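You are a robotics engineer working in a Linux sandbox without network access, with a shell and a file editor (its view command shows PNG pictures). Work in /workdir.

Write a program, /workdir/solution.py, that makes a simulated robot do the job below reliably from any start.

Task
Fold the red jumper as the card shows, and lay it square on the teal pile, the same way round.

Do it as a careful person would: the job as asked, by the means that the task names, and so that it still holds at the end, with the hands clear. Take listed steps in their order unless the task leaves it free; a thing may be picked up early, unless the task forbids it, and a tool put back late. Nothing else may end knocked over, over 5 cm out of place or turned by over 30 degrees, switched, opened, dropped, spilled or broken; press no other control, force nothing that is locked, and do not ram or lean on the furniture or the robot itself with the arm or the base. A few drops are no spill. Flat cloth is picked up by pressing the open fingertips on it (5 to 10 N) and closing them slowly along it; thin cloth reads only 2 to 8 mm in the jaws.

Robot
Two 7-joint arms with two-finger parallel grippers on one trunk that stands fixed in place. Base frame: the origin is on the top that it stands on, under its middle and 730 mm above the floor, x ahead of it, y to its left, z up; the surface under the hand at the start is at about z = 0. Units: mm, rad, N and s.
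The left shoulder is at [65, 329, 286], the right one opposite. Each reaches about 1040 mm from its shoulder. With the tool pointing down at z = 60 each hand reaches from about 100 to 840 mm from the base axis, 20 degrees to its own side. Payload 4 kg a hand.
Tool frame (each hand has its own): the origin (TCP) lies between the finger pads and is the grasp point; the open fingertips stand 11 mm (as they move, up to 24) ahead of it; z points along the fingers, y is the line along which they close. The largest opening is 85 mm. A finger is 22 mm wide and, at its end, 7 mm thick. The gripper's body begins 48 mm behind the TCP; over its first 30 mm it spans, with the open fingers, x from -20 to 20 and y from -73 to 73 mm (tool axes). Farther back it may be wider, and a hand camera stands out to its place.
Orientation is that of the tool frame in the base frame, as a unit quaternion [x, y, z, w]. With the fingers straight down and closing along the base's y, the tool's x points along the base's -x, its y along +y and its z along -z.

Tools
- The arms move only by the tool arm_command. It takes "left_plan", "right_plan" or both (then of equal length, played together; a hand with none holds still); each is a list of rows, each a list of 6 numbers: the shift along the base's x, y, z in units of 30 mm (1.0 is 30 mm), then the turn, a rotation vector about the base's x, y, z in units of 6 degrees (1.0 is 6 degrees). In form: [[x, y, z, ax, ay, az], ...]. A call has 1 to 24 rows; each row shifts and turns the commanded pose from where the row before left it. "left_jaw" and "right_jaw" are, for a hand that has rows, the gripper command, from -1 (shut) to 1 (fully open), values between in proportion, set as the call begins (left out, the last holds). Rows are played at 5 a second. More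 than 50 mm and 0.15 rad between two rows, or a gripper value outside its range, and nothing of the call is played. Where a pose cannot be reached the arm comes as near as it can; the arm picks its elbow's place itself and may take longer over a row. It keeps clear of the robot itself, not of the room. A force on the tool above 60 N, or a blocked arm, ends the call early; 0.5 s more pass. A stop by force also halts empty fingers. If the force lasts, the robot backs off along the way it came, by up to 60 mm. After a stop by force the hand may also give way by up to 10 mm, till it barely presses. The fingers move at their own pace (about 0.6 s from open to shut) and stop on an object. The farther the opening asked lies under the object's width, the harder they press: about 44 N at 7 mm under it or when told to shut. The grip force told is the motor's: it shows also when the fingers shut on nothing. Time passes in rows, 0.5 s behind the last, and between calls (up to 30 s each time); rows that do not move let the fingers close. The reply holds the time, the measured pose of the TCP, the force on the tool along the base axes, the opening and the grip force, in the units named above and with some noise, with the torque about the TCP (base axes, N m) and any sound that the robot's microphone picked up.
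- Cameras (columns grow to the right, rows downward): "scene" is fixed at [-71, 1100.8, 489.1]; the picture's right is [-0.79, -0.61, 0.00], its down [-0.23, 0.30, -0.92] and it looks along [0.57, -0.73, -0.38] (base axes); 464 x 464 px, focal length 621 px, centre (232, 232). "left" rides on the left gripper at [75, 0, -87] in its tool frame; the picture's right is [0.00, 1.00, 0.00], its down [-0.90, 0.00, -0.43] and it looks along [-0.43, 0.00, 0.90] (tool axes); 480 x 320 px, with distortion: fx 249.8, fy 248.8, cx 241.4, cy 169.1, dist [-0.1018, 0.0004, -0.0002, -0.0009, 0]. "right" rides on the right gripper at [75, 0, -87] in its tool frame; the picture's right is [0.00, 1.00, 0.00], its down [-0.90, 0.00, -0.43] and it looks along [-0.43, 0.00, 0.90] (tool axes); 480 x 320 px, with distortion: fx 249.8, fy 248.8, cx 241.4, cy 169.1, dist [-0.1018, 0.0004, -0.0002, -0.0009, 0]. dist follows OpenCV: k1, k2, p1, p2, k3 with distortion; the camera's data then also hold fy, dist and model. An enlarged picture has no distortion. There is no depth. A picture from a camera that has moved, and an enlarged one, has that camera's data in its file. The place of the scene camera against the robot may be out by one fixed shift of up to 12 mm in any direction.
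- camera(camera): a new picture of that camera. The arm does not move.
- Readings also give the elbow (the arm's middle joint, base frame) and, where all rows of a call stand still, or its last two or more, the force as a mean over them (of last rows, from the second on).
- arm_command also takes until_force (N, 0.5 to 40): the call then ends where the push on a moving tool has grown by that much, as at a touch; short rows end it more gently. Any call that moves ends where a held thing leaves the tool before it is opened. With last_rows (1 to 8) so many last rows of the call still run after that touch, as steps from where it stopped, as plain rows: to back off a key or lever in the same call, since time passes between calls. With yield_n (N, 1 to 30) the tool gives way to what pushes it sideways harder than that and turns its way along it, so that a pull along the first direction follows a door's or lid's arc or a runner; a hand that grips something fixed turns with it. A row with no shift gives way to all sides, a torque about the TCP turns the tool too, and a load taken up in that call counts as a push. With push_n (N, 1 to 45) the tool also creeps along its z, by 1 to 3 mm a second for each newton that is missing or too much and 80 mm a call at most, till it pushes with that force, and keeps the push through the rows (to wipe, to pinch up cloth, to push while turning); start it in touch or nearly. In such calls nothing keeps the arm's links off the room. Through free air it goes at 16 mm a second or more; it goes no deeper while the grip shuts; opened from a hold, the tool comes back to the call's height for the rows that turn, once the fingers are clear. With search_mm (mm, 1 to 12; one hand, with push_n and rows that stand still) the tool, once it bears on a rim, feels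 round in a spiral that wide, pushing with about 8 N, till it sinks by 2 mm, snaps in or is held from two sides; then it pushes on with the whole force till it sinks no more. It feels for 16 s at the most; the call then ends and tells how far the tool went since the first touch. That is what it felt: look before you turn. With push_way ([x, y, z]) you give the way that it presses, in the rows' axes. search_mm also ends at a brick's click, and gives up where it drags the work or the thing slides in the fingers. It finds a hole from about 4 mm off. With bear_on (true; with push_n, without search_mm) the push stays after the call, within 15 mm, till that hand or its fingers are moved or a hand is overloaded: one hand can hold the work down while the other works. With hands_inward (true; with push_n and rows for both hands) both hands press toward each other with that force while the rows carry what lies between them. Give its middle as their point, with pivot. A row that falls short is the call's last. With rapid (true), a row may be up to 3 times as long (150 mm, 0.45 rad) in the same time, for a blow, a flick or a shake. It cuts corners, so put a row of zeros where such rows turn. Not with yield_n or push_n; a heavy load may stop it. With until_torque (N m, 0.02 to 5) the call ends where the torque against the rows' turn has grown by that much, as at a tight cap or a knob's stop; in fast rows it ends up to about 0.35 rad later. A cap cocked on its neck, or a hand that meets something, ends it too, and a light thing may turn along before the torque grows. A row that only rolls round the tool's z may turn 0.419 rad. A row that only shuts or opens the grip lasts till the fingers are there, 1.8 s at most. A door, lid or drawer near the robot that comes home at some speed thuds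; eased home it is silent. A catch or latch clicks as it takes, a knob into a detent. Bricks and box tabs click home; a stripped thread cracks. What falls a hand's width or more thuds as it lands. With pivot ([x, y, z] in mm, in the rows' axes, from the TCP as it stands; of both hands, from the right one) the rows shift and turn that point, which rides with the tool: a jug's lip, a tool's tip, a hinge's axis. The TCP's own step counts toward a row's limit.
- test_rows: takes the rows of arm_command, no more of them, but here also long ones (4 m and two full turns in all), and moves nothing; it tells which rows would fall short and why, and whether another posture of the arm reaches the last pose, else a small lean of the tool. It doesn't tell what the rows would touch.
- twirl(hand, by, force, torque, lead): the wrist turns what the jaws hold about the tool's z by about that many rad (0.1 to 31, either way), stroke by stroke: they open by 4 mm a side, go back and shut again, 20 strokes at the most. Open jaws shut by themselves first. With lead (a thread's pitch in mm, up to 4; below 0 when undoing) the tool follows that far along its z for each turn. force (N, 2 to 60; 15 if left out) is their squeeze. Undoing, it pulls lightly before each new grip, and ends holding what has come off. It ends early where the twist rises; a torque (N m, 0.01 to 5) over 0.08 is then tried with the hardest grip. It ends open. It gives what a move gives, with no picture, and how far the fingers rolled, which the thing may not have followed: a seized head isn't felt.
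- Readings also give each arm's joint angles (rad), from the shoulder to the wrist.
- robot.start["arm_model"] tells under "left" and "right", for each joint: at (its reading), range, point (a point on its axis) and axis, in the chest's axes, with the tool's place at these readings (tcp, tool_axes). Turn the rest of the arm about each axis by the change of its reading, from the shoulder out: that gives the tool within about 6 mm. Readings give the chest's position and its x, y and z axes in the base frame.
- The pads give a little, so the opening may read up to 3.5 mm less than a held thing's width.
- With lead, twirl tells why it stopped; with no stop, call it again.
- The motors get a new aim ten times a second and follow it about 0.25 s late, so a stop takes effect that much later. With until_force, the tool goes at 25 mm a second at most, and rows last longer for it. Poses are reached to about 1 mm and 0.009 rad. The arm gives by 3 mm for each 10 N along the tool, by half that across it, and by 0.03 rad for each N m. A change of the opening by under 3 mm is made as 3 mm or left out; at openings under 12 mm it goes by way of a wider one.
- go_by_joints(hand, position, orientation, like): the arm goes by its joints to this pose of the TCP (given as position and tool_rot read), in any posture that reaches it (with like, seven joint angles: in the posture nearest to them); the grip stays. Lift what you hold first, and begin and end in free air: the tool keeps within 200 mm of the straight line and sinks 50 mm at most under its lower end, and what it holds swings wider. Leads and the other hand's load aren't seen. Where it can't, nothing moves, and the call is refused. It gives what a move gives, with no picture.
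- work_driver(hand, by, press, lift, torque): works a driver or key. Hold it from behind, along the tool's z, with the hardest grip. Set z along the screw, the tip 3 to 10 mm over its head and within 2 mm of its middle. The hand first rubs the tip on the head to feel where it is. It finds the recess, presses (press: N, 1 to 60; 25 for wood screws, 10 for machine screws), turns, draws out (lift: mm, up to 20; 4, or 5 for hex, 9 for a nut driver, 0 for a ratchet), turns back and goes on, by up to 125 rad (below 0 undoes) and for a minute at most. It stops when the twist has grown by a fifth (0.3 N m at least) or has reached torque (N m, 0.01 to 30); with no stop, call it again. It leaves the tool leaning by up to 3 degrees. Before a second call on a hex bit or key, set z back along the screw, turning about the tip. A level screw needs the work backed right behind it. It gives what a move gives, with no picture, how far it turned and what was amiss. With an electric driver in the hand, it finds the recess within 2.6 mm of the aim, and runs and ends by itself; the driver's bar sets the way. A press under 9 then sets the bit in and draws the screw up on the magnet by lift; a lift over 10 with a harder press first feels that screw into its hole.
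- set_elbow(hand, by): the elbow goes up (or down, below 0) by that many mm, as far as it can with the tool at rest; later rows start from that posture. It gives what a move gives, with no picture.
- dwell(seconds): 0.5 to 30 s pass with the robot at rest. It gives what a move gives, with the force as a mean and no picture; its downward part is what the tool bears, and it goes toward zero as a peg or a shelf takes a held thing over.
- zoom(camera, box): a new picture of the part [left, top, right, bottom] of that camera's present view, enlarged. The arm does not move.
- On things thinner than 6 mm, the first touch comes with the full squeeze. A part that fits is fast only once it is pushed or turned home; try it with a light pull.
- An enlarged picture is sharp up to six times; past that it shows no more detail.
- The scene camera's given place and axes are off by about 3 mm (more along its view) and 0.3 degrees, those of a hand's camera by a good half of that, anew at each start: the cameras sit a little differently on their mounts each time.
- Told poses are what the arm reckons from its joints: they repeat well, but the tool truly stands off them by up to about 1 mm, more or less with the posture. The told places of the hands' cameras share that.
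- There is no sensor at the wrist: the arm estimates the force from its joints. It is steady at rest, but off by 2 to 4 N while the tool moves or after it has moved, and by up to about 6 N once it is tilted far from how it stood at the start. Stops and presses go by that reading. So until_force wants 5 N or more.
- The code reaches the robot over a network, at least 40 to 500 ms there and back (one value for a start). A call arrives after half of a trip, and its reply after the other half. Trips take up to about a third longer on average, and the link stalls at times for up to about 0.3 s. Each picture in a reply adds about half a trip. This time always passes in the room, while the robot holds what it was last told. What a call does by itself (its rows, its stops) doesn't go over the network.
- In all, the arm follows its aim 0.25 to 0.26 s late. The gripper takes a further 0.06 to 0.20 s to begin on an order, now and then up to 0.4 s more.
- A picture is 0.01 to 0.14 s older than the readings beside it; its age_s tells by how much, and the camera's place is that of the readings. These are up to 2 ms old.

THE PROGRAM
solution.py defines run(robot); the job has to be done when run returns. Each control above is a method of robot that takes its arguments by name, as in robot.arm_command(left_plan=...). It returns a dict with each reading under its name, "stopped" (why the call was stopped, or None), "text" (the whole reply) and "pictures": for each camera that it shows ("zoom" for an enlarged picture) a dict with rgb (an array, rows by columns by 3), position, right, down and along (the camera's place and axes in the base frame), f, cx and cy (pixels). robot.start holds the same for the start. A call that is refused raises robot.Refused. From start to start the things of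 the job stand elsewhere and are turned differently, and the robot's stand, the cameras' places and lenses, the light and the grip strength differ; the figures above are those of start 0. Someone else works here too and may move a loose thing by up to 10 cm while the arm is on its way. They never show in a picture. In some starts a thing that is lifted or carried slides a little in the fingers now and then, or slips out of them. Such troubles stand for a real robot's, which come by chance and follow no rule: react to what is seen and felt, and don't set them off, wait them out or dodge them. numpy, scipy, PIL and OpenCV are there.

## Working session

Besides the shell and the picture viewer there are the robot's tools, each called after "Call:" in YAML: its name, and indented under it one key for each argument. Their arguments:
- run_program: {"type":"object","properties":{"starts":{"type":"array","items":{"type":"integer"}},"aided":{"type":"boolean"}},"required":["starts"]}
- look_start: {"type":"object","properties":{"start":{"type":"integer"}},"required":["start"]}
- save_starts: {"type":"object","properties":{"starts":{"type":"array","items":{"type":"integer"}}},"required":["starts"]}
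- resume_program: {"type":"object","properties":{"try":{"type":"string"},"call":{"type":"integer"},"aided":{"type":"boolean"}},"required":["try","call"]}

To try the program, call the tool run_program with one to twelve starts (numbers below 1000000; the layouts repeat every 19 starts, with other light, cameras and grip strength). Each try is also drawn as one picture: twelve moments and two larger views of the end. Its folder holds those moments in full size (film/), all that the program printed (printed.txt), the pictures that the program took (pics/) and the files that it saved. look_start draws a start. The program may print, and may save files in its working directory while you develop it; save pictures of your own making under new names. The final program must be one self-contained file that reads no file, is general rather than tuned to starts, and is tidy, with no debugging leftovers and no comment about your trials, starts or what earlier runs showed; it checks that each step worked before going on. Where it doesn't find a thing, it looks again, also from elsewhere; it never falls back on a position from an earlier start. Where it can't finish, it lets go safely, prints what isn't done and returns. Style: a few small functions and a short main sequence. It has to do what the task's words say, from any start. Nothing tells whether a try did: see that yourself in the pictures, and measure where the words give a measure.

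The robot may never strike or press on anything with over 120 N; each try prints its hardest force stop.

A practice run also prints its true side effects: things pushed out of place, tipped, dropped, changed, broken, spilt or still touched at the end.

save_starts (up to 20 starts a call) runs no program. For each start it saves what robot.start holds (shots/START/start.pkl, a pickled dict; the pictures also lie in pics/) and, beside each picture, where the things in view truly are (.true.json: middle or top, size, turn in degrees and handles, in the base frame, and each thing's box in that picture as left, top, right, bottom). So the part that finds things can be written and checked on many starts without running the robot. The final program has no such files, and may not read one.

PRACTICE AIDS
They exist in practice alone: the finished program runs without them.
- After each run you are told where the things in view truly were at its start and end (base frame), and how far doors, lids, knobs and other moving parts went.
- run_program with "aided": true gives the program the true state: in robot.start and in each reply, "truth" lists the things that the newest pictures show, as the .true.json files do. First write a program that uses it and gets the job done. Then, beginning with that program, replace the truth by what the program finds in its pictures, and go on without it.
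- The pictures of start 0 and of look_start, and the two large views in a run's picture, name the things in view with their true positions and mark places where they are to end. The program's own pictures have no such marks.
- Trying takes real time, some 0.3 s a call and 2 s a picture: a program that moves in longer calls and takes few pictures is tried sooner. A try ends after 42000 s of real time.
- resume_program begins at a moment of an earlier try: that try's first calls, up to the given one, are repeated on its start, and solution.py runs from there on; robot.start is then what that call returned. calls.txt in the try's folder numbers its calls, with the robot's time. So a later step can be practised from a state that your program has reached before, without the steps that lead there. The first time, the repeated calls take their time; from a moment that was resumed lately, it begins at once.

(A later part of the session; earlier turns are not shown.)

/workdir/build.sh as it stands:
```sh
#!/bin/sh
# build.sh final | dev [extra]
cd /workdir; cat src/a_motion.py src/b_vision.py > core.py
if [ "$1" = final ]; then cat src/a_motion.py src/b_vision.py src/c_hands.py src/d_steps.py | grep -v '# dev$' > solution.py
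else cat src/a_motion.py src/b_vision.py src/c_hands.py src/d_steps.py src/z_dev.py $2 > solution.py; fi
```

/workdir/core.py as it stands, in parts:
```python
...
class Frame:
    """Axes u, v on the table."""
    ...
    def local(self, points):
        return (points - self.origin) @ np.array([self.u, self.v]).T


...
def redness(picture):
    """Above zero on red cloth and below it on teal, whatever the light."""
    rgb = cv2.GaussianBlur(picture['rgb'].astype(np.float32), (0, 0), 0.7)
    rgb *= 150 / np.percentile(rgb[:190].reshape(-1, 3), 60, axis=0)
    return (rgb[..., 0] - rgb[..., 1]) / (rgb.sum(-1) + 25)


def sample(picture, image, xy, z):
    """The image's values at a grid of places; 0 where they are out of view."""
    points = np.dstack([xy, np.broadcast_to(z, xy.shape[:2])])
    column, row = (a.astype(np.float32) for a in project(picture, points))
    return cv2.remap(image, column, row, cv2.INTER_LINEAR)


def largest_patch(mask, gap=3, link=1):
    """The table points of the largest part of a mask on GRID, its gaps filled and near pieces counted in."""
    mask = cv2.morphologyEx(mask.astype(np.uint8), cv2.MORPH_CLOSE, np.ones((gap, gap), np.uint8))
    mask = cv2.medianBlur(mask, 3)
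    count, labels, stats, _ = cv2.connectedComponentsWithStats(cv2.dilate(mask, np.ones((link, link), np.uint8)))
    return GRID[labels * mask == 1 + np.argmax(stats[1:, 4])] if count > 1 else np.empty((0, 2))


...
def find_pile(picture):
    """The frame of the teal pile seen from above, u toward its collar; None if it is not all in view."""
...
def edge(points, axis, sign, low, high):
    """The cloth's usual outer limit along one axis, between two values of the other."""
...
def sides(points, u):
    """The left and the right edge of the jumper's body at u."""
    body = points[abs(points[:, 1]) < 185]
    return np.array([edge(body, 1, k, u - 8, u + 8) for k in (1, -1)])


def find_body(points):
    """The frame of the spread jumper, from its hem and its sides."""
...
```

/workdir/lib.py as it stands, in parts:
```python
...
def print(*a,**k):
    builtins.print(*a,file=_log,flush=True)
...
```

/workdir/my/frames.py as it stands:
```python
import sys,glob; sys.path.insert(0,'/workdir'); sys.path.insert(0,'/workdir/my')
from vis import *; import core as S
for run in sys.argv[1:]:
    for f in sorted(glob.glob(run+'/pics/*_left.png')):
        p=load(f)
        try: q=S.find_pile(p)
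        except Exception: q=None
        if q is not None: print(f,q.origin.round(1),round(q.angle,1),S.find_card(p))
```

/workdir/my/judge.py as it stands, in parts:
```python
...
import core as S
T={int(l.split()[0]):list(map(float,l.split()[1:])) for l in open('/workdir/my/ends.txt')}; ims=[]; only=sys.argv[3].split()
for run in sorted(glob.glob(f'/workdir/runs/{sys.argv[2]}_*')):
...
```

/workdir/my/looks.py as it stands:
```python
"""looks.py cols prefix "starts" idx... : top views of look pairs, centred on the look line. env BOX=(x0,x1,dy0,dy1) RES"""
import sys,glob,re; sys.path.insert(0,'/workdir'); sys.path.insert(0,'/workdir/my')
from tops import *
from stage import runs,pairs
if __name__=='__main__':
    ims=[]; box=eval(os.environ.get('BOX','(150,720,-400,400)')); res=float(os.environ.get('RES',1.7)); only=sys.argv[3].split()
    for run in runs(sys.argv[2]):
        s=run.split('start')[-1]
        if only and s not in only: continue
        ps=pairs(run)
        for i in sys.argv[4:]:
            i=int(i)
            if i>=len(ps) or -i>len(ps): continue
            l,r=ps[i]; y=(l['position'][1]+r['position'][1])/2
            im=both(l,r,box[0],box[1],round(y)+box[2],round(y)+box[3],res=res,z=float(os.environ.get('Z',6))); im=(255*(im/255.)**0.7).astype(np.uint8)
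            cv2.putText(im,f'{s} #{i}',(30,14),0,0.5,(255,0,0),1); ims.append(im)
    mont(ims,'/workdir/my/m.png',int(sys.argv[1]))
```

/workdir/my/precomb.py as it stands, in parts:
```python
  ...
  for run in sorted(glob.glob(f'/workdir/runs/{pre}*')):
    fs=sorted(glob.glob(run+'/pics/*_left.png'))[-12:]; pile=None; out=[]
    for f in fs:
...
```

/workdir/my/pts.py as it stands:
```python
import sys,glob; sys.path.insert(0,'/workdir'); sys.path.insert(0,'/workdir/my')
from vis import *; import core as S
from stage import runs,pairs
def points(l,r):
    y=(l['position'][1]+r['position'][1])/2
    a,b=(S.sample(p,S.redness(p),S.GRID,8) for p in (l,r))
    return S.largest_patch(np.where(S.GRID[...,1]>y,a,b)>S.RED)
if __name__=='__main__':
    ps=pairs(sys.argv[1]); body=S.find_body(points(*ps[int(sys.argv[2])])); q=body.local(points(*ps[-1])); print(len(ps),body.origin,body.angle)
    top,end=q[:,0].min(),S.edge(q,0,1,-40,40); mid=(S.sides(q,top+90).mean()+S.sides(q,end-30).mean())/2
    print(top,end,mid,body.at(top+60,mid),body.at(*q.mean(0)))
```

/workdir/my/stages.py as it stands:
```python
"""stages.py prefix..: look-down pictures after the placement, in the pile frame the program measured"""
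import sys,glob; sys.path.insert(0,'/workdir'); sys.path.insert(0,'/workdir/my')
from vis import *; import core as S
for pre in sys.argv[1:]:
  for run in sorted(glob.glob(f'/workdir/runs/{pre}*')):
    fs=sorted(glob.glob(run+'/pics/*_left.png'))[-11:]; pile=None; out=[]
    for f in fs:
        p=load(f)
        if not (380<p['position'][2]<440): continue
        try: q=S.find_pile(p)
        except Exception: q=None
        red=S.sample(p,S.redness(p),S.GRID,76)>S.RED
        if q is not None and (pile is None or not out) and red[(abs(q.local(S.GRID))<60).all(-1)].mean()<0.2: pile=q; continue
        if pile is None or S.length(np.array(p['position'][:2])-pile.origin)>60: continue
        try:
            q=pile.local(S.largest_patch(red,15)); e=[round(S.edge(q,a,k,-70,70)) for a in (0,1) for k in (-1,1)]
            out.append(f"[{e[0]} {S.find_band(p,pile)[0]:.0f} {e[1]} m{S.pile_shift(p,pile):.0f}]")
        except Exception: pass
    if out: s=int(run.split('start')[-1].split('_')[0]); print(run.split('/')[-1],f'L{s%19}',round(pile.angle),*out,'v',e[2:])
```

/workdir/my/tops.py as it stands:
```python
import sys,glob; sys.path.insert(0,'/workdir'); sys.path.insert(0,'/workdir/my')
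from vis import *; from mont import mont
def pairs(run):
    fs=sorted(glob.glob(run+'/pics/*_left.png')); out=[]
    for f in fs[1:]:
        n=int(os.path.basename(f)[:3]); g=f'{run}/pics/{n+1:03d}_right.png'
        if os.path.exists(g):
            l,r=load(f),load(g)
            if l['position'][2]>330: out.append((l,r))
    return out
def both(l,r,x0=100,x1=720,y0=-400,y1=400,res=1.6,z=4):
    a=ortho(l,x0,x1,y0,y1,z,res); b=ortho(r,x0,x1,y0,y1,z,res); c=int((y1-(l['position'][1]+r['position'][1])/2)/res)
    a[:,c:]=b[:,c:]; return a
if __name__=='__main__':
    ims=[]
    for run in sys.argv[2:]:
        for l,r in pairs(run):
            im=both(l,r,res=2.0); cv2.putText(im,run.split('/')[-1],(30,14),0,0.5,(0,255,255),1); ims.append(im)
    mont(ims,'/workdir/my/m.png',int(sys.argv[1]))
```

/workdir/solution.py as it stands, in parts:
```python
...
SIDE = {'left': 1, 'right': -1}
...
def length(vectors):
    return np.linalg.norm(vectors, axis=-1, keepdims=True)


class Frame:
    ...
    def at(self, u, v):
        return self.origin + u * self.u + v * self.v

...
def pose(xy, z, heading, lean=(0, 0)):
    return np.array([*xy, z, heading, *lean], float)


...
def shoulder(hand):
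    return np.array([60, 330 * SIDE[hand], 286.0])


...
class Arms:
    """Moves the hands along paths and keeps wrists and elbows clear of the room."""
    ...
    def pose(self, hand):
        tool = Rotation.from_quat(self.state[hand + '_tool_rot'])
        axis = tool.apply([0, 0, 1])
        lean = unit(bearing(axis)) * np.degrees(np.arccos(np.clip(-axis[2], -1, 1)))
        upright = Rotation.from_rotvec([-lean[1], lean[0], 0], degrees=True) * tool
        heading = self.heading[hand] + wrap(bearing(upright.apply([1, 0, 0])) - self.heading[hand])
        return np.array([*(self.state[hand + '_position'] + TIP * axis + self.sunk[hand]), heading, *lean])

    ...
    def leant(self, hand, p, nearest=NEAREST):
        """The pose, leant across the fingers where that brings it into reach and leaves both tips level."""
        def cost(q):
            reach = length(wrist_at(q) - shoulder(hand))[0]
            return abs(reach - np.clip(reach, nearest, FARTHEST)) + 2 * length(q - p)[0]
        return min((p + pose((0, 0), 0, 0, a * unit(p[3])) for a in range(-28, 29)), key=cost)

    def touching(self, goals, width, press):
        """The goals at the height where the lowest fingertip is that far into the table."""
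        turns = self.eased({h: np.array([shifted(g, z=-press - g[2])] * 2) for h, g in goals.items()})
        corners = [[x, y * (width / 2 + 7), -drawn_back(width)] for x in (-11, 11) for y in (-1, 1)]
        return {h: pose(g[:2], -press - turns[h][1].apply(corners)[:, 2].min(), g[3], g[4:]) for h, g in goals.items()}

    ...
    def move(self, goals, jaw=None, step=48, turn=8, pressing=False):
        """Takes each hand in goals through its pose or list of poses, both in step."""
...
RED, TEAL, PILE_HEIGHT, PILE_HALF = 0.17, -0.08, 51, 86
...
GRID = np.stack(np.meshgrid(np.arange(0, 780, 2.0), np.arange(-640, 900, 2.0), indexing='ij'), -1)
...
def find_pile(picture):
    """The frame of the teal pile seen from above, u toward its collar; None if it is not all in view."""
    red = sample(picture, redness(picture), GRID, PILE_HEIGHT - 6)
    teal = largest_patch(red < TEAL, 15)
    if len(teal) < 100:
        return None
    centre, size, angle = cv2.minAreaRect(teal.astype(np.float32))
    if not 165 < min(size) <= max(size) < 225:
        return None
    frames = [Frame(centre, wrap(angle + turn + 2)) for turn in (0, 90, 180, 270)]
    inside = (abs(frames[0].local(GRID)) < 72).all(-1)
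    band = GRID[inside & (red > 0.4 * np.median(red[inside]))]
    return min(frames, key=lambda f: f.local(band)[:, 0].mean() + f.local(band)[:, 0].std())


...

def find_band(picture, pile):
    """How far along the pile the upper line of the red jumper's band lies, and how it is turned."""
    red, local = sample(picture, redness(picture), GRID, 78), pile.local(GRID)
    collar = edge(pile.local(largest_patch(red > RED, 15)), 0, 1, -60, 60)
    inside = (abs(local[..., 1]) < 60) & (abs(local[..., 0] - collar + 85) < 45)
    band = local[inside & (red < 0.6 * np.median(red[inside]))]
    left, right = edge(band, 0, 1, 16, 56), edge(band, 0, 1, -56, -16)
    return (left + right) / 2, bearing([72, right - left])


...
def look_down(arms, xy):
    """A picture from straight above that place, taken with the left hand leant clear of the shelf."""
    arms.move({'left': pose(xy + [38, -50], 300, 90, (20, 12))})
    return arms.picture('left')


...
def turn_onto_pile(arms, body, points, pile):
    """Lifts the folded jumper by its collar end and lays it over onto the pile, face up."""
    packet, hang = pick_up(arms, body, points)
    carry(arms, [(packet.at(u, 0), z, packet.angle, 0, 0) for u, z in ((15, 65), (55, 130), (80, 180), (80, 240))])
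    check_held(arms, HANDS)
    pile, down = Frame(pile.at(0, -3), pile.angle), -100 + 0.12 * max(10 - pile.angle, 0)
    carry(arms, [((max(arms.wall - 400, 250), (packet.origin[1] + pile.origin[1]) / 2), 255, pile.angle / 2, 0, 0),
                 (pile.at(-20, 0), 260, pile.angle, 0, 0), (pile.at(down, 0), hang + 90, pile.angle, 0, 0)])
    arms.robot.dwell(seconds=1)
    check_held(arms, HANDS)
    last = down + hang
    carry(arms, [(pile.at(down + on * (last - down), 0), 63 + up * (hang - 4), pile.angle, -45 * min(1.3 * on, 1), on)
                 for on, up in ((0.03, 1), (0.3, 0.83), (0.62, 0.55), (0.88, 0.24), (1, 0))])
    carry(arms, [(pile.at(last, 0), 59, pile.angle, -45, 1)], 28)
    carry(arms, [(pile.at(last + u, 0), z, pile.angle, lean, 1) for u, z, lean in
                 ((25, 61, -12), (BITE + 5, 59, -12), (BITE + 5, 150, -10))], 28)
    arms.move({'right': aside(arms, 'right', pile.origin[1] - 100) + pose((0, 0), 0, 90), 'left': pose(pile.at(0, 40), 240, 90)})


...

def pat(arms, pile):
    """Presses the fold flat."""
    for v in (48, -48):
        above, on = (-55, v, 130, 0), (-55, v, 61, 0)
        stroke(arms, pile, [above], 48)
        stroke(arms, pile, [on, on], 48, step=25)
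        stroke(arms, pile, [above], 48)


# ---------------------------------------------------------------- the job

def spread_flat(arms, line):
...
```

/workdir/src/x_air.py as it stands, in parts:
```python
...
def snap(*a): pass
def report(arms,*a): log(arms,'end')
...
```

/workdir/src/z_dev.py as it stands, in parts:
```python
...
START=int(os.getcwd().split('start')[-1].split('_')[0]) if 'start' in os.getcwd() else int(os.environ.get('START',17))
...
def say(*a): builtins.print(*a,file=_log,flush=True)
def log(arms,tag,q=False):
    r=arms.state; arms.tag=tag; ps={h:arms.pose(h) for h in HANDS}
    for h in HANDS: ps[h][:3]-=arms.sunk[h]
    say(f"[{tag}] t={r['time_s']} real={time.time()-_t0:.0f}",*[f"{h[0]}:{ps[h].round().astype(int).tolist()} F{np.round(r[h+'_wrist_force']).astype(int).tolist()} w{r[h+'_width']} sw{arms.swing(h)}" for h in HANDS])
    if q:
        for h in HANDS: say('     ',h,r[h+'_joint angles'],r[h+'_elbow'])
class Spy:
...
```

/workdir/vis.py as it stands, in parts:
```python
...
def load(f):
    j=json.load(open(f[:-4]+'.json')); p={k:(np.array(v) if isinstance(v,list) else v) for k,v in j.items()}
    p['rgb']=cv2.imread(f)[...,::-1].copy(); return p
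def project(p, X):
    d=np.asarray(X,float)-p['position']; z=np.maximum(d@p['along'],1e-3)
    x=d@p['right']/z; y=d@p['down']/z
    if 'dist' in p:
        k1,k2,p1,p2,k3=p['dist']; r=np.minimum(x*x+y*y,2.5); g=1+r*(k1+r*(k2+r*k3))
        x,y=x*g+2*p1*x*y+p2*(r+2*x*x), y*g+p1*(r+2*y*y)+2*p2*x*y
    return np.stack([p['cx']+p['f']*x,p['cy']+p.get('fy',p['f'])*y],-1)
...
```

```bash
cd /workdir && cat >> my/ends.txt <<'E'
1670 416 656 52 328 684 -115
1671 375 389 56 292 393 -100
1672 365 643 61 288 611 -74
1673 401 705 59 336 649 -54
1674 362 382 52 273 412 -119
1675 407 421 58 337 437 -97
1677 365 376 56 289 343 -71
1678 412 312 52 332 267 -67
1679 261 520 53 186 491 -83
1680 422 428 57 348 450 -112
1681 417 692 59 344 674 -83
E
python3 my/judge.py 4 048 ""; python3 my/stages.py 048; cat runs/048_start1676/calls.txt
```

```text
1670 L17 199 edges [-88, 85, -76, 94] box [-88. -99.] [ 89. 100.] neck [92. 12.] 52.0 band [7. 3.]
1671 L18 212 edges [-84, 81, -71, 89] box [-86. -78.] [84. 91.] neck [82. 10.] 56.0 band [2. 5.]
1672 L0 199 edges [-80, 81, -69, 92] box [-81. -77.] [87. 94.] neck [83. 10.] 61.0 band [0. 4.]
1673 L1 231 edges [-82, 82, -71, 85] box [-83. -74.] [88. 87.] neck [86.  7.] 59.0 band [5. 2.]
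1674 L2 230 edges [-73, 87, -90, 84] box [-73. -98.] [93. 90.] neck [92. 17.] 52.0 band [15.  5.]
1675 L3 186 edges [-93, 71, -75, 84] box [-99. -82.] [74. 89.] neck [71. -7.] 58.0 band [-9.  2.]
1677 L5 224 edges [-77, 79, -90, 87] box [-78. -94.] [86. 89.] neck [83.  6.] 56.0 band [ 6. -0.]
1678 L6 185 edges [-76, 85, -68, 98] box [-84. -81.] [ 93. 101.] neck [91. 10.] 52.0 band [13.  7.]
1679 L7 422 edges [-93, 74, -70, 103] box [-95. -75.] [ 78. 112.] neck [78. 20.] 53.0 band [-3.  1.]
1680 L8 189 edges [-82, 78, -73, 88] box [-83. -97.] [83. 90.] neck [77.  7.] 57.0 band [1. 3.]
1681 L9 245 edges [-87, 77, -68, 89] box [-89. -71.] [79. 91.] neck [75.  9.] 59.0 band [-5.  3.]
048_start1670 L17 -25 [-93 -13 66 m1] [-84 8 84 m0] [-81 12 88 m0] [-84 10 88 m0] v [-82, 90]
048_start1671 L18 -7 [-83 -2 80 m0] [-82 -2 80 m0] [-72 11 89 m0] [-76 9 89 m0] v [-80, 81]
048_start1672 L0 16 [-83 -13 73 m1] [-72 7 86 m0] [-77 2 84 m0] v [-75, 87]
048_start1673 L1 36 [-84 -7 72 m0] [-78 6 81 m0] [-76 9 86 m0] [-80 7 84 m0] v [-77, 80]
048_start1674 L2 -25 [-76 10 80 m0] [-76 11 82 m0] [-72 14 85 m0] [-76 11 85 m0] v [-94, 81]
048_start1675 L3 -12 [-95 -16 67 m2] [-94 -15 67 m2] [-80 5 83 m10] [-82 3 82 m11] v [-76, 84]
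048_start1677 L5 19 [-82 -6 73 m0] [-82 -6 73 m0] [-78 3 76 m0] [-76 6 78 m0] [-79 4 77 m0] v [-91, 85]
048_start1678 L6 24 [-89 -19 69 m0] [-73 15 85 m0] [-71 17 87 m0] [-76 14 86 m0] v [-77, 90]
048_start1679 L7 8 [-95 -11 62 m2] [-95 -11 63 m2] [-93 -8 69 m2] [-92 -6 70 m2] [-87 -0 77 m1] [-90 -0 77 m1] v [-77, 99]
048_start1680 L8 -18 [-83 -3 76 m0] [-83 -3 75 m0] [-65 16 91 m0] [-69 14 92 m0] v [-82, 81]
048_start1681 L9 9 [-84 -4 77 m0] [-83 -2 79 m0] [-68 12 92 m0] [-72 10 92 m0] v [-78, 78]
1 0.1 s camera
2 2.5 s arm_command
3 3.6 s arm_command
4 4.6 s arm_command
```

View /workdir/my/m.png

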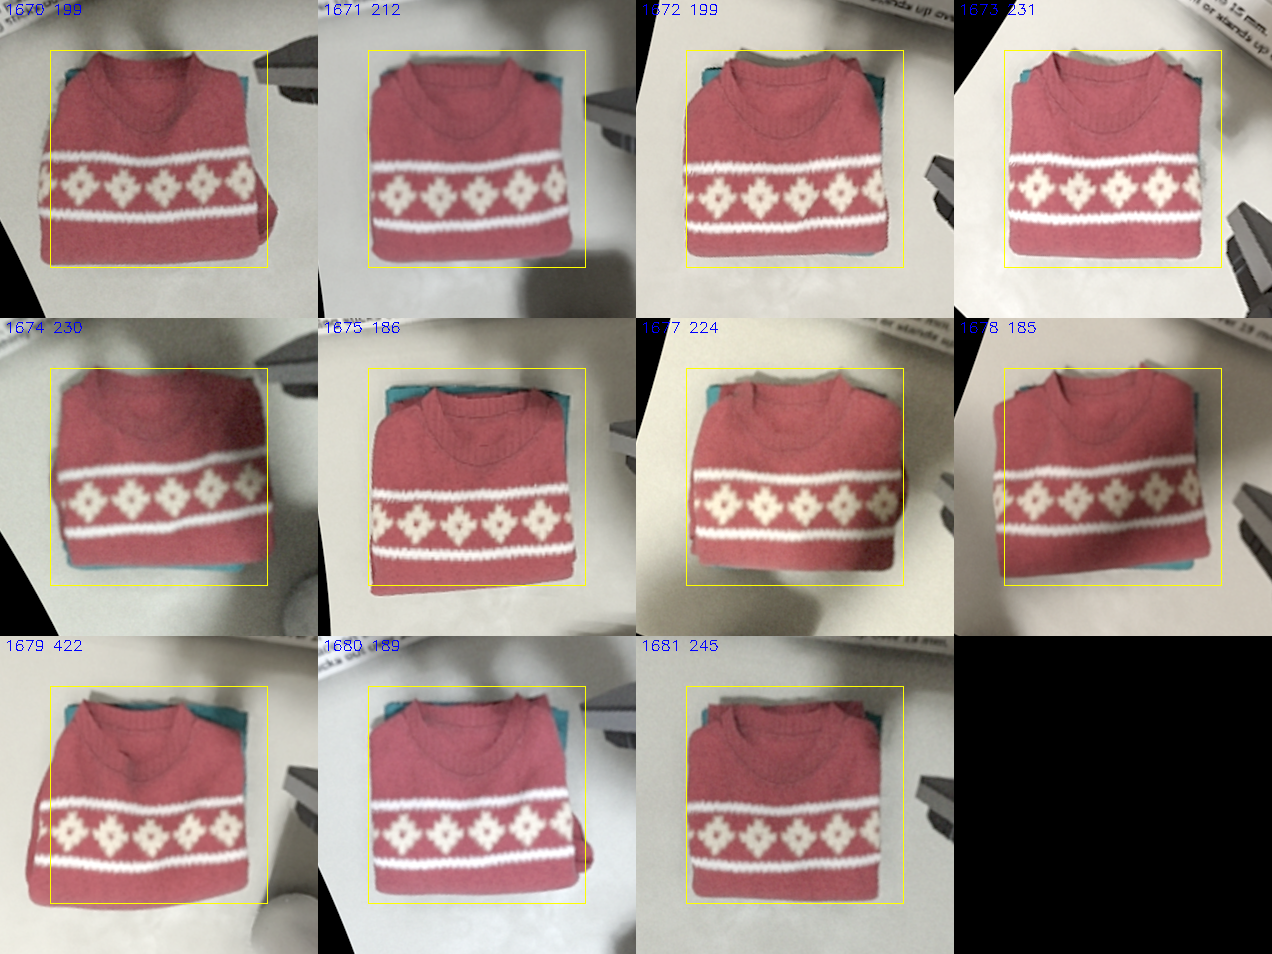

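```bash
cd /workdir && python3 - <<'E'
import sys,glob; sys.path.insert(0,'/workdir'); sys.path.insert(0,'/workdir/my')
from vis import *; import core as S
LAY={0:(288,611,-74),1:(336,649,-54),2:(273,418,-115),3:(326,434,-102),5:(288,343,-71),6:(331,268,-66),7:(186,491,-83),8:(334,461,-109),9:(330,678,-81),10:(229,645,-123),11:(336,388,-93),12:(272,388,-111),13:(328,644,-90),14:(278,641,-123),15:(320,397,-109),16:(323,444,-90),17:(328,684,-115),18:(285,397,-97)}
R=[]
for run in sorted(glob.glob('runs/04[1248]_*')):
    k=int(run.split('start')[1])%19; best=None
    for f in sorted(glob.glob(run+'/pics/*_left.png'))[-11:]:
        p=load(f)
        if not 380<p['position'][2]<440: continue
        try: q=S.find_pile(p)
        except Exception: q=None
        if q is not None and best is None: best=(q,p)
    if best is None or k not in LAY: continue
    q,p=best; T=S.Frame(LAY[k][:2],LAY[k][2]+90)
    t=T.local(S.largest_patch(S.sample(p,S.redness(p),S.GRID,45)<S.TEAL,15))
    R.append([k,*T.local(q.origin),q.angle-T.angle,*[S.edge(t,a,s,-60,60) for a in (0,1) for s in (-1,1)]])
R=np.array(R); np.set_printoptions(suppress=True,precision=1,linewidth=150); print(R[np.argsort(R[:,0])][::2]); print(R.mean(0),R.std(0))
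E
BOX="(130,690,-160,160)" RES=1.3 Z=12 python3 my/looks.py 6 048 "1670 1679 1680 1673" -3 -2 -1
```

```text
[[  0.   -2.2   0.3   0.  -86.4  85.  -81.9  81.3]
 [  1.   -2.4   5.5  -0.1 -86.   84.5 -77.   87.1]
 [  2.    1.5   4.4   0.4 -83.2  87.4 -77.   83.9]
 [  3.   -1.9   3.4  -0.2 -86.4  84.7 -78.8  83.7]
 [  5.    0.1   1.7   0.4 -84.3  86.5 -78.2  82.4]
 [  5.    2.5   0.7   0.1 -80.6  88.5 -79.2  79.1]
 [  6.   -1.5   5.3  -0.2 -85.4  85.3 -78.1  84.8]
 [  7.   -0.1   3.3   0.6 -84.2  86.1 -77.9  83.6]
 [  7.   -0.8   2.4   0.6 -86.7  87.7 -79.9  84.2]
 [  7.   -2.9   5.4   0.2 -86.   83.7 -76.4  85.8]
 [  7.   -0.    1.6   0.6 -83.7  86.6 -79.   81.4]
 [  8.   -0.7   1.2   0.1 -86.8  88.1 -81.6  82. ]
 [  8.    3.2   1.2   0.6 -83.   91.1 -78.4  82.9]
 [  9.   -1.7   4.9   0.8 -85.4  84.3 -77.3  84.6]
 [ 10.   -3.    2.8   0.6 -88.5  85.  -80.3  83.2]
 [ 11.   -3.2   3.5   0.7 -88.   83.7 -78.4  84.1]
 [ 12.   -3.2   3.8   0.  -87.1  83.6 -79.4  84.4]
 [ 13.   -2.4   3.1   0.1 -84.7  82.7 -77.7  82.7]
 [ 14.   -4.    2.6   0.8 -87.7  81.7 -81.1  82.3]
 [ 15.    4.6  -4.5  -0.8 -63.3  95.2 -80.1  79.4]
 [ 16.   -2.6   6.   -0.2 -85.7  83.7 -77.7  88.7]
 [ 17.   -3.    4.1   0.4 -86.5  83.3 -78.2  84.3]
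 [ 18.   -1.3   1.1   0.1 -85.6  85.3 -80.8  81.3]]
[  8.8  -1.1   3.4   0.3 -85.   85.5 -78.4  83.4] [5.  2.3 2.2 0.5 3.8 2.9 1.9 4.1]
```

View /workdir/my/m.png

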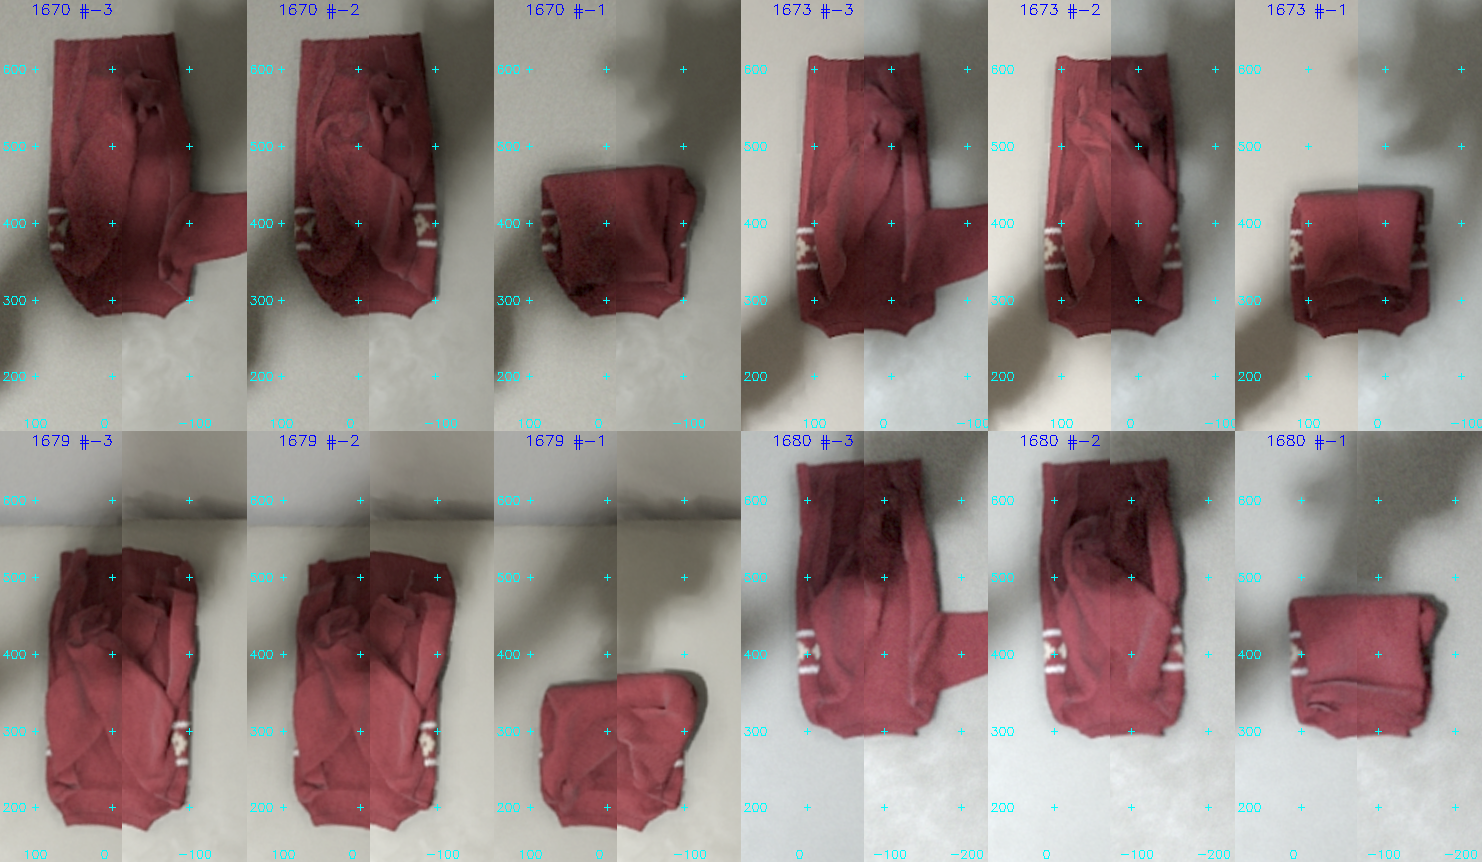

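```bash
cd /workdir && cat > my/bulge.py <<'E'
import sys,glob; sys.path.insert(0,'/workdir/my'); sys.path.insert(0,'/workdir')
from pts import *
T={int(l.split()[0]):list(map(float,l.split()[1:])) for l in open('/workdir/my/ends.txt')}
for r in sorted(sum((glob.glob(f'/workdir/runs/{a}_*') for a in sys.argv[1:]),[])):
    ps=pairs(r); s=int(r.split('start')[1])
    if len(ps)<6 or s not in T: continue
    P=[points(*p) for p in ps]; m=max(map(len,P))
    i=max(k for k,p in enumerate(P) if len(p)>0.93*m); body=S.find_body(P[i]); Q=[body.local(p) for p in P]
    j=max(k for k,q in enumerate(Q) if q[:,1].max()>200)
    pile=S.Frame(T[s][3:5],T[s][5]+90); p=load(sorted(glob.glob(r+'/pics/*_left.png'))[-1]); e=pile.local(S.largest_patch(S.sample(p,S.redness(p),S.GRID,70)>S.RED,15))
    out=[]
    for n,k in enumerate((1,-1)):
        a=' '.join(f'{k*S.sides(Q[j],u)[n]:3.0f}' for u in (200,230,260,290,338)); b=' '.join(f'{k*S.sides(Q[-2],u)[n]:3.0f}' for u in (60,160,200,260))
        q=Q[-1]; end=q[:,0].max(); c=(k*q[q[:,0]>end-60,1]).max()-k*S.sides(q,60)[n]
        out.append(f'{a} / {b} / {c:3.0f} => {(k*e[:,1]).max()-k*S.edge(e,1,k,-70,70):3.0f}')
    print(s,f'L{s%19:<2}',j-i,'  ||  '.join(out),' w',round(np.ptp(e[:,1])))
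E
python3 my/bulge.py 041 042 044 048
```

```text
1520 L0  2  86  83  80  77  74 /  84  86  85  80 /   3 =>  12  ||   81  79  78  76  75 /  89  85  80  79 /  -3 =>   9  w 178
1521 L1  2  84  81  77  72  62 /  94  88  85  79 /  -4 =>   6  ||   79  77  75  73  68 /  91  86  84  81 /  -5 =>   2  w 181
1522 L2  2  89  85  82  79  72 /  88  92  89  83 /   4 =>   5  ||   81  81  78  78  79 /  89  87  80  77 /  -1 =>   4  w 174
1523 L3  2  82  82  80  80  76 /  84  83  82  80 /  -0 =>   6  ||   80  77  73  67  60 /  90  83  80  75 /  -7 =>   4  w 176
1525 L5  2  85  82  78  73  63 /  86  87  86  80 /   0 =>   4  ||   79  76  73  70  64 / 101  83  75  74 / -18 =>   6  w 191
1526 L6  4  81  74  71  69  65 /  88  94  82  73 /   5 =>   5  ||   96  96  90  86  78 /  91  96  98  96 /   6 =>  14  w 195
1527 L7  6 108 108 105 105  91 /  97 106 107 109 /   8 =>   5  ||   91  79  78  76  68 /  93  98  93  82 /   5 =>   5  w 203
1528 L8  2  91  89  85  82  77 /  93  92  91  87 /   0 =>   9  ||   84  82  80  77  73 /  86  86  84  81 /  -2 =>   3  w 177
1529 L9  2  88  87  85  84  77 /  89  89  90  87 /   2 =>   2  ||   81  78  77  75  74 /  76  81  82  78 /   5 =>  11  w 171
1530 L10 2  89  87  79  78  76 /  91  87  88  97 /  17 =>   4  ||   90  86  83  78  70 /  78  86  87  85 /  11 =>  11  w 195
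1531 L11 3  87  84  81  79  77 /  87  91  87  83 /   2 =>   2  ||   83  81  80  76  69 /  90  89  84  82 /  -2 =>   4  w 179
1532 L12 2  89  88  87  86  84 /  86  88  91  89 /   4 =>   4  ||   83  81  79  74  64 /  93  87  86  82 /  -6 =>   8  w 179
1533 L13 2  88  85  81  78  73 /  88  90  89  84 /   2 =>   5  ||   84  82  81  77  73 /  85  84  84  82 /  -1 =>   1  w 172
1534 L14 2  81  77  75  74  75 /  79  88  79  76 /  13 =>  14  ||   85  85  83  79  72 /  92  87  85  84 /  -4 =>   1  w 179
1535 L15 2  89  88  86  83  78 /  94  96  95  89 /   3 =>  11  ||   85  83  76  75  70 /  87  82  83  77 /   3 =>   6  w 188
1536 L16 2  97  91  90  90  87 /  91  94  93  94 /   3 =>  11  ||   84  80  76  73  70 /  87  83  83  82 /  -6 =>   5  w 175
1537 L17 2  90  88  85  83  80 /  90  92  92  85 /   2 =>   3  ||   84  84  80  78  73 /  90  85  84  82 /  -2 =>   5  w 176
1538 L18 3  78  77  70  64  65 /  73  91  84  78 /   9 =>   2  ||   87  84  82  77  72 /  86  90  87  84 /   3 =>   6  w 179
1565 L7  2  87  87  86  85  77 /  93  91  92  92 /  -2 =>  12  ||   91  95  92  86  76 /  92  89  99 114 /  13 =>   5  w 181
1584 L7  3  81  77  70  65  55 /  87  87  84  77 /  -1 =>   3  ||   80  76  75  74  71 /  88  85  81  77 /   3 =>  15  w 183
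1603 L7  5  96  93  87  84  76 /  92  98  96  89 /   9 =>  16  ||   99  94  90  88  83 /  89 100  98  92 /  14 =>  17  w 210
1622 L7  4  94  90  85  82  76 /  95  92  94  91 /  -1 =>   7  ||   97  93  87  76  70 /  95 102  97  89 /   8 =>   9  w 199
1641 L7  3  87  80  75  72  70 /  99  90  87  78 /  -7 =>   4  ||   96  92  87  79  68 /  94  98  96  90 /   3 =>   9  w 195
1658 L5  2  79  79  76  78  79 /  84  78  79  76 /  -7 =>   8  ||   88  86  79  74  61 /  87  89  83  79 /   2 =>  15  w 182
1659 L6  2  89  87  79  81  81 /  93  91  90  84 /   1 =>   6  ||   85  80  77  73  62 /  93  87  86  79 /  -6 =>   5  w 181
1660 L7  2  87  85  80  72  62 /  96  89  87  80 /  -4 =>   5  ||   85  84  83  80  76 /  92  89  86  85 /  -3 =>   8  w 180
1661 L8  2  82  80  79  79  76 /  88  85  82  79 /  -3 =>   5  ||   81  82  78  77  70 /  87  83  81  80 /  -5 =>   3  w 180
1662 L9  2  82  78  76  75  77 /  86  83  83  78 /  -3 =>   2  ||   81  80  76  74  66 /  88  83  81  78 /  -4 =>   7  w 171
1663 L10 2  84  82  80  80  76 /  86  85  83  80 /   1 =>   3  ||   96  93  91  89  79 /  91  95  96  92 /   6 =>   8  w 179
1664 L11 2  83  82  81  78  75 /  91  93  83  81 /   8 =>  14  ||   80  76  71  64  57 /  88  81  80  74 /  -7 =>   1  w 189
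1665 L12 2  83  82  80  78  75 /  91  84  83  82 /  -4 =>   3  ||   85  81  79  76  69 /  95  88  85  81 /  -7 =>   4  w 168
1666 L13 2  75  72  70  71  68 /  83  89  83  87 /   8 =>   3  ||   91  90  86  82  75 /  76  88  91  90 /  14 =>   7  w 186
1667 L14 2  83  80  77  78  75 /  89  84  83  79 /  -4 =>   4  ||   85  83  80  77  72 /  89  86  85  82 /  -4 =>   7  w 180
1669 L16 2  81  76  71  69  65 /  83  80  77  72 /  -3 =>   1  ||   84  85  83  80  75 /  84  83  86  84 /  -0 =>   5  w 164
1670 L17 2  88  87  84  82  79 /  84  91  90  87 /   7 =>   7  ||   91  87  81  77  70 /  87  87  85  82 /  16 =>  22  w 202
1671 L18 3  85  85  84  83  80 /  89  86  87  85 /  -3 =>   2  ||   83  80  78  73  67 /  89  88  82  77 /   0 =>   8  w 172
1672 L0  2  79  76  72  73  71 /  82  79  76  72 /   0 =>   2  ||   91  89  87  85  79 /  90  92  92  87 /   0 =>   8  w 174
1673 L1  2  79  77  75  74  72 /  86  83  81  75 /  -1 =>   3  ||   80  79  79  77  71 /  90  84  82  80 /  -6 =>   3  w 165
1674 L2  2  81  80  74  71  71 /  87  82  81  82 /   2 =>   6  ||   95  93  92  88  85 /  92  96  97  92 /   7 =>   6  w 190
1675 L3  2  88  84  83  80  76 /  87  89  88  84 /  -1 =>   6  ||   85  80  74  72  68 /  81  77  81  79 /  -1 =>   6  w 174
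1677 L5  2  86  82  76  73  68 /  88  91  86  82 /   5 =>   4  ||   86  82  78  76  73 /  90  87  88  82 /  -1 =>   4  w 186
1678 L6  2  89  85  84  81  77 /  92  90  89  84 /  -2 =>   3  ||   95  93  91  88  82 /  92  96  97  92 /   1 =>  13  w 184
1679 L7  2  77  74  71  68  65 /  93  92  87  85 /  -2 =>  10  ||   92  93  90  89  79 /  83  89  92 110 /  23 =>   3  w 189
1680 L8  2  82  80  77  77  77 /  80  85  88  85 /   3 =>   3  ||   91  88  82  78  73 /  94  88  91  85 /   8 =>  23  w 190
1681 L9  2  82  80  78  74  76 /  86  84  82  80 /  -5 =>   2  ||   80  77  77  77  73 /  89  84  83  80 /  -5 =>   3  w 165
```

```bash
cd /workdir && python3 - <<'E'
import sys; sys.path.insert(0,'my'); from ed import *
sub(B,"""    return min(frames, key=lambda f: f.local(band)[:, 0].mean() + f.local(band)[:, 0].std())
""","""    pile = min(frames, key=lambda f: f.local(band)[:, 0].mean() + f.local(band)[:, 0].std())
    return Frame(pile.at(0, -3.5), pile.angle)
""")
sub(D,"Frame(pile.at(0, -3), pile.angle), -100","Frame(pile.at(0, -2), pile.angle), -100")
sub(B,"def find_band(",'''def find_bulge(picture, pile, k):
    """Where side k of the red jumper stands out most, as u and v, and the v at which that side should run."""
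    points = pile.local(largest_patch(sample(picture, redness(picture), GRID, 70) > RED, 15))
    out = k * points[:, 1]
    return points[out > out.max() - 6, 0].mean(), k * out.max(), k * min(k * edge(points, 1, k, -70, 70), PILE_HALF)


def find_band(''')
sub(D,"""# ---------------------------------------------------------------- the job
""",'''def tuck_in(arms, pile, k):
    """Nudges in what sticks out at that side, if the hand has room there beside the arm's foot."""
    for _ in range(3):
        u, out, side = find_bulge(look_down(arms, pile.origin), pile, k)
        say('    bulge', k, round(u), round(out), round(side))  # dev
        start, end = pile.at(u, out + 20 * k), pile.at(u, side + 5 * k)
        if abs(out - side) < 14 or length(start - shoulder('left')[:2]) < 130:
            return
        way = [pose(xy, z, pile.angle + 90) for xy, z in ((start, 130), (start, 55), (end, 55), (start, 70), (start, 130))]
        way = [arms.touching({'left': arms.leant('left', p)}, 16, -p[2])['left'] for p in way]
        arms.move({'left': way[0]}, jaw=16)
        arms.move({'left': way[1:3]}, step=15); log(arms, 'tucked'); snap(arms, 'left'); way = way[2:]  # dev
        arms.move({'left': way[1:]}, step=15)


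# ---------------------------------------------------------------- the job
''')
sub(D,"""    pat(arms, pile)
    report""","""    pat(arms, pile)
    for k in SIDE.values():
        tuck_in(arms, pile, k)
    report""")
E
cat > src/x_end.py <<'E'
def run(robot):
    import json
    card,o,a=json.load(open('/workdir/my/frames.json'))[str(START)] if False else FRAMES[START]
    arms=Arms(Spy(robot)); arms.card=np.array(card,float); pile=Frame(o,a)
    try:
        report(arms,pile,look_down(arms,pile.origin))
        for k in SIDE.values(): tuck_in(arms,pile,k)
        report(arms,pile,look_down(arms,pile.origin))
    except Exception: say(traceback.format_exc())
E
sed -i '2,3d' src/x_end.py; sed -i '1a\    card,o,a=FRAMES[START]' src/x_end.py
./build.sh final; python3 my/frames.py runs/048_start1680 runs/048_start1670 runs/048_start1679 runs/042_start1603; tail -n2 runs/048_start1680/calls.txt runs/048_start1670/calls.txt runs/048_start1679/calls.txt; tail -n4 runs/042_start1603/calls.txt; cp old/solution048.py solution.py
```

```text
runs/048_start1680/pics/000_left.png [334.4 450.7] -19.8 [528. 416.]
runs/048_start1680/pics/010_left.png [335.6 458.9] -18.9 [528. 412.]
runs/048_start1680/pics/146_left.png [336.3 457.8] -18.4 [528. 412.]
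runs/048_start1670/pics/000_left.png [325.5 672.4] -25.4 [516. 616.]
runs/048_start1670/pics/009_left.png [325.5 685.8] -24.6 [520. 620.]
runs/048_start1670/pics/154_left.png [325.5 685.8] -24.6 [520. 620.]
runs/048_start1679/pics/009_left.png [183.1 492.4] 6.8 [368. 472.]
runs/048_start1679/pics/324_left.png [182.9 493.5] 8.5 [368. 472.]
runs/042_start1603/pics/009_left.png [182.8 490.5] 7.0 [368. 472.]
runs/042_start1603/pics/308_left.png [182.2 492. ] 8.1 [368. 472.]
==> runs/048_start1680/calls.txt <==
156 333.9 s arm_command
157 334.0 s camera

==> runs/048_start1670/calls.txt <==
164 359.4 s arm_command
165 359.5 s camera

==> runs/048_start1679/calls.txt <==
375 682.4 s arm_command
376 682.5 s camera
338 682.6 s arm_command
339 683.9 s arm_command
340 688.1 s arm_command
341 688.2 s camera
```

```bash
cd /workdir && echo "FRAMES={1680:((528,412),(336.3,457.8),-18.4),1670:((520,620),(325.5,685.8),-24.6),1679:((368,472),(182.9,493.5),8.5),1603:((368,472),(182.2,492),8.1)}" >> src/x_end.py; ./build.sh dev src/x_end.py; cat src/x_end.py
```

```text
def run(robot):
    card,o,a=FRAMES[START]
    arms=Arms(Spy(robot)); arms.card=np.array(card,float); pile=Frame(o,a)
    try:
        report(arms,pile,look_down(arms,pile.origin))
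        for k in SIDE.values(): tuck_in(arms,pile,k)
        report(arms,pile,look_down(arms,pile.origin))
    except Exception: say(traceback.format_exc())
FRAMES={1680:((528,412),(336.3,457.8),-18.4),1670:((520,620),(325.5,685.8),-24.6),1679:((368,472),(182.9,493.5),8.5),1603:((368,472),(182.2,492),8.1)}
```

Call:
resume_program:
  try: "048_start1680"
  call: 157
  aided: true

```text
start 1680: the program ran to its end; ended at 348 s after 14 calls; force stops 0; side effects: none; picture: runs/049_start1680/film.png
truly, at the start (base frame, mm): red jumper middle [486.0, -28.0, 24.0], its own corners (two of the hem, then the upper outer ends) [[475.0, 69.0, 5.0], [593.0, -89.0, 3.0], [520.0, -63.0, 9.0], [434.0, -46.0, 3.0]], the middle of its top edge [544.0, 12.0, 1.0], 20% lying open; folding card middle [614.0, 417.0, 133.0], turned -91.0 degrees; folded teal jumper middle [334.0, 461.0, 38.0], turned -109.0 degrees; folded teal jumper middle [339.0, 465.0, 13.0], turned -112.0 degrees
truly, at the end (base frame, mm): red jumper middle [328.0, 464.0, 67.0], its own corners (two of the hem, then the upper outer ends) [[273.0, 443.0, 62.0], [315.0, 464.0, 62.0], [368.0, 430.0, 59.0], [395.0, 468.0, 68.0]], the middle of its top edge [422.0, 428.0, 57.0], 21% lying open; folded teal jumper middle [348.0, 450.0, 38.0], turned -112.0 degrees; folded teal jumper middle [351.0, 454.0, 13.0], turned -115.0 degrees; folding card middle [614.0, 417.0, 133.0], turned -91.0 degrees
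```

```bash
cd /workdir; cut -c1-150 runs/049_start1680/log.txt | grep -v "elbow\|^\[end\|^      \|FINAL"; RES=0.7 python3 my/judge.py 4 049 "" 1 -3 -1
```

```text
RESULT u -71 91 v -78 86 box [-71.2 -96.6] [94.5 87.4] neck [90.7 -1.2] z57.0 top 92.0 cz 66.0 pile 336.0 458.0 -18
    corners [[-66.0, -90.0], [97.0, -71.0], [72.0, 85.0], [-64.0, 90.0]]
    bulge 1 2 89 86
    bulge -1 -44 -98 -80
[tucked] t=342.3 real=1756 l:[269, 391, 56, 72, -1, -5] F[0, 0, 0] w16.4 sw-1 r:[432, 29, 155, 45, 0, 0] F[0, 2, -1] w28.4 sw12
    bulge -1 -5 -81 -76
RESULT u -70 91 v -76 85 box [-70.6 -80.8] [95.2 86.8] neck [90.7 -1.2] z57.0 top 92.0 cz 67.0 pile 336.0 458.0 -18
    corners [[-72.0, -76.0], [97.0, -71.0], [73.0, 86.0], [-63.0, 90.0]]
1680 L8 193 edges [-84, 77, -73, 89] box [-84. -96.] [83. 91.] neck [77.  7.] 57.0 band [-1.  4.]
1680 L8 200 edges None box [-66. -73.] [-15.  11.] neck [77.  7.] 57.0 band None
1680 L8 206 edges [-83, 78, -71, 88] box [-84. -81.] [83. 90.] neck [77.  7.] 57.0 band [-0.  4.]
```

View /workdir/my/m.png

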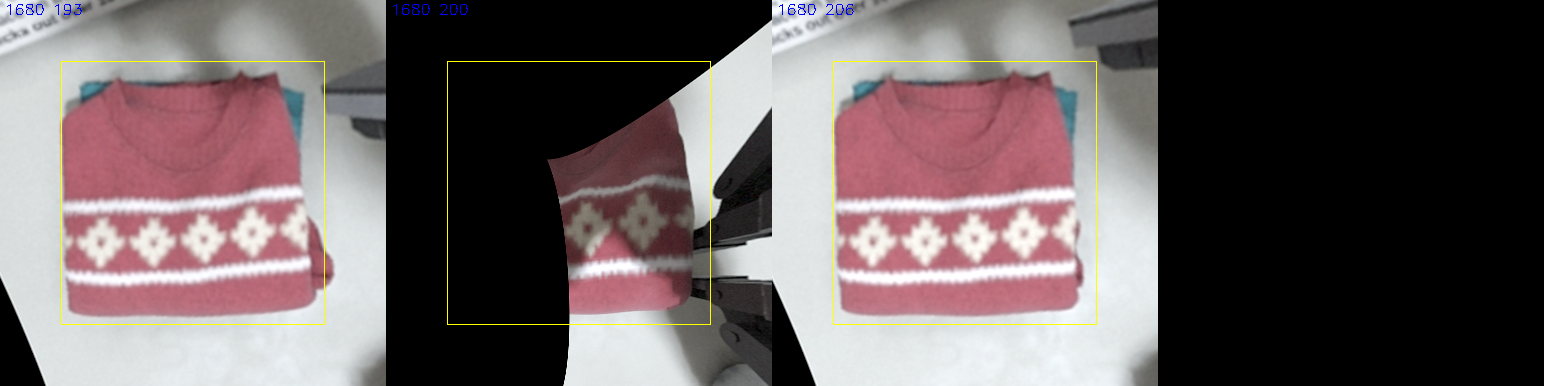

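```bash
cd /workdir && python3 - <<'E'
import sys; sys.path.insert(0,'my'); from ed import *
sub(D,"        arms.move({'left': way[1:3]}, step=15); log(arms, 'tucked'); snap(arms, 'left'); way = way[2:]  # dev\n","")
sub(D,"abs(out - side) < 14","abs(out - side) < 12")
E
grep -n "find_collar\|misfit" my/dry.py | cut -c1-300; tail -12 my/dry.py | cut -c1-260
```

```text
63:    S.look=look; S.report=lambda *a:None; S.misfit=lambda *a:0; S.pile_shift=lambda *a:0; S.find_collar=lambda *a:4; _b=[(-4,0),(-20,8),(10,0)]; S.find_band=lambda *a:_b.pop(0)
    seq=[[[(-55,129),(-55,-129),(150,-148),(150,148)],[(100,-330),(140,-330),(140,330),(100,330)]]]+[half(1,a)+half(-1,b) for a,b in ((0,0),(1,0),(1,1),(2,1),(2,2))]+[[[(0,40),(10,88),(185,88),(185,-88),(10,-88),(0,-40)]]]
    if os.environ.get('WAVE'):
        seq[0]=[[(u+30,v) for u,v in p] for p in seq[0]]; seq.insert(1,[[(min(u,325),v) for u,v in p] for p in seq[1]]); seq.insert(1,[[(min(u+55,380),v) for u,v in p] for p in seq[1]])
    def look(arms,y):
        real_look(arms,y); return shape(seq.pop(0),[min(arms.wall-425,260)+int(os.environ.get('DX',0)),y])
    S.look=look; S.report=lambda *a:None; S.misfit=lambda *a:0; S.pile_shift=lambda *a:0; S.find_collar=lambda *a:4; _b=[(-4,0),(-20,8),(10,0)]; S.find_band=lambda *a:_b.pop(0)
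    lp=S.largest_patch
real_look=S.look; lp=S.largest_patch
if __name__=='__main__':
    if os.environ.get('Q'): S.log=lambda *a:None
    for k in map(int,sys.argv[1:]):
        print('=====',k); patch(k); f=Fake(k); S.run(f); print('rows',f.n)
```

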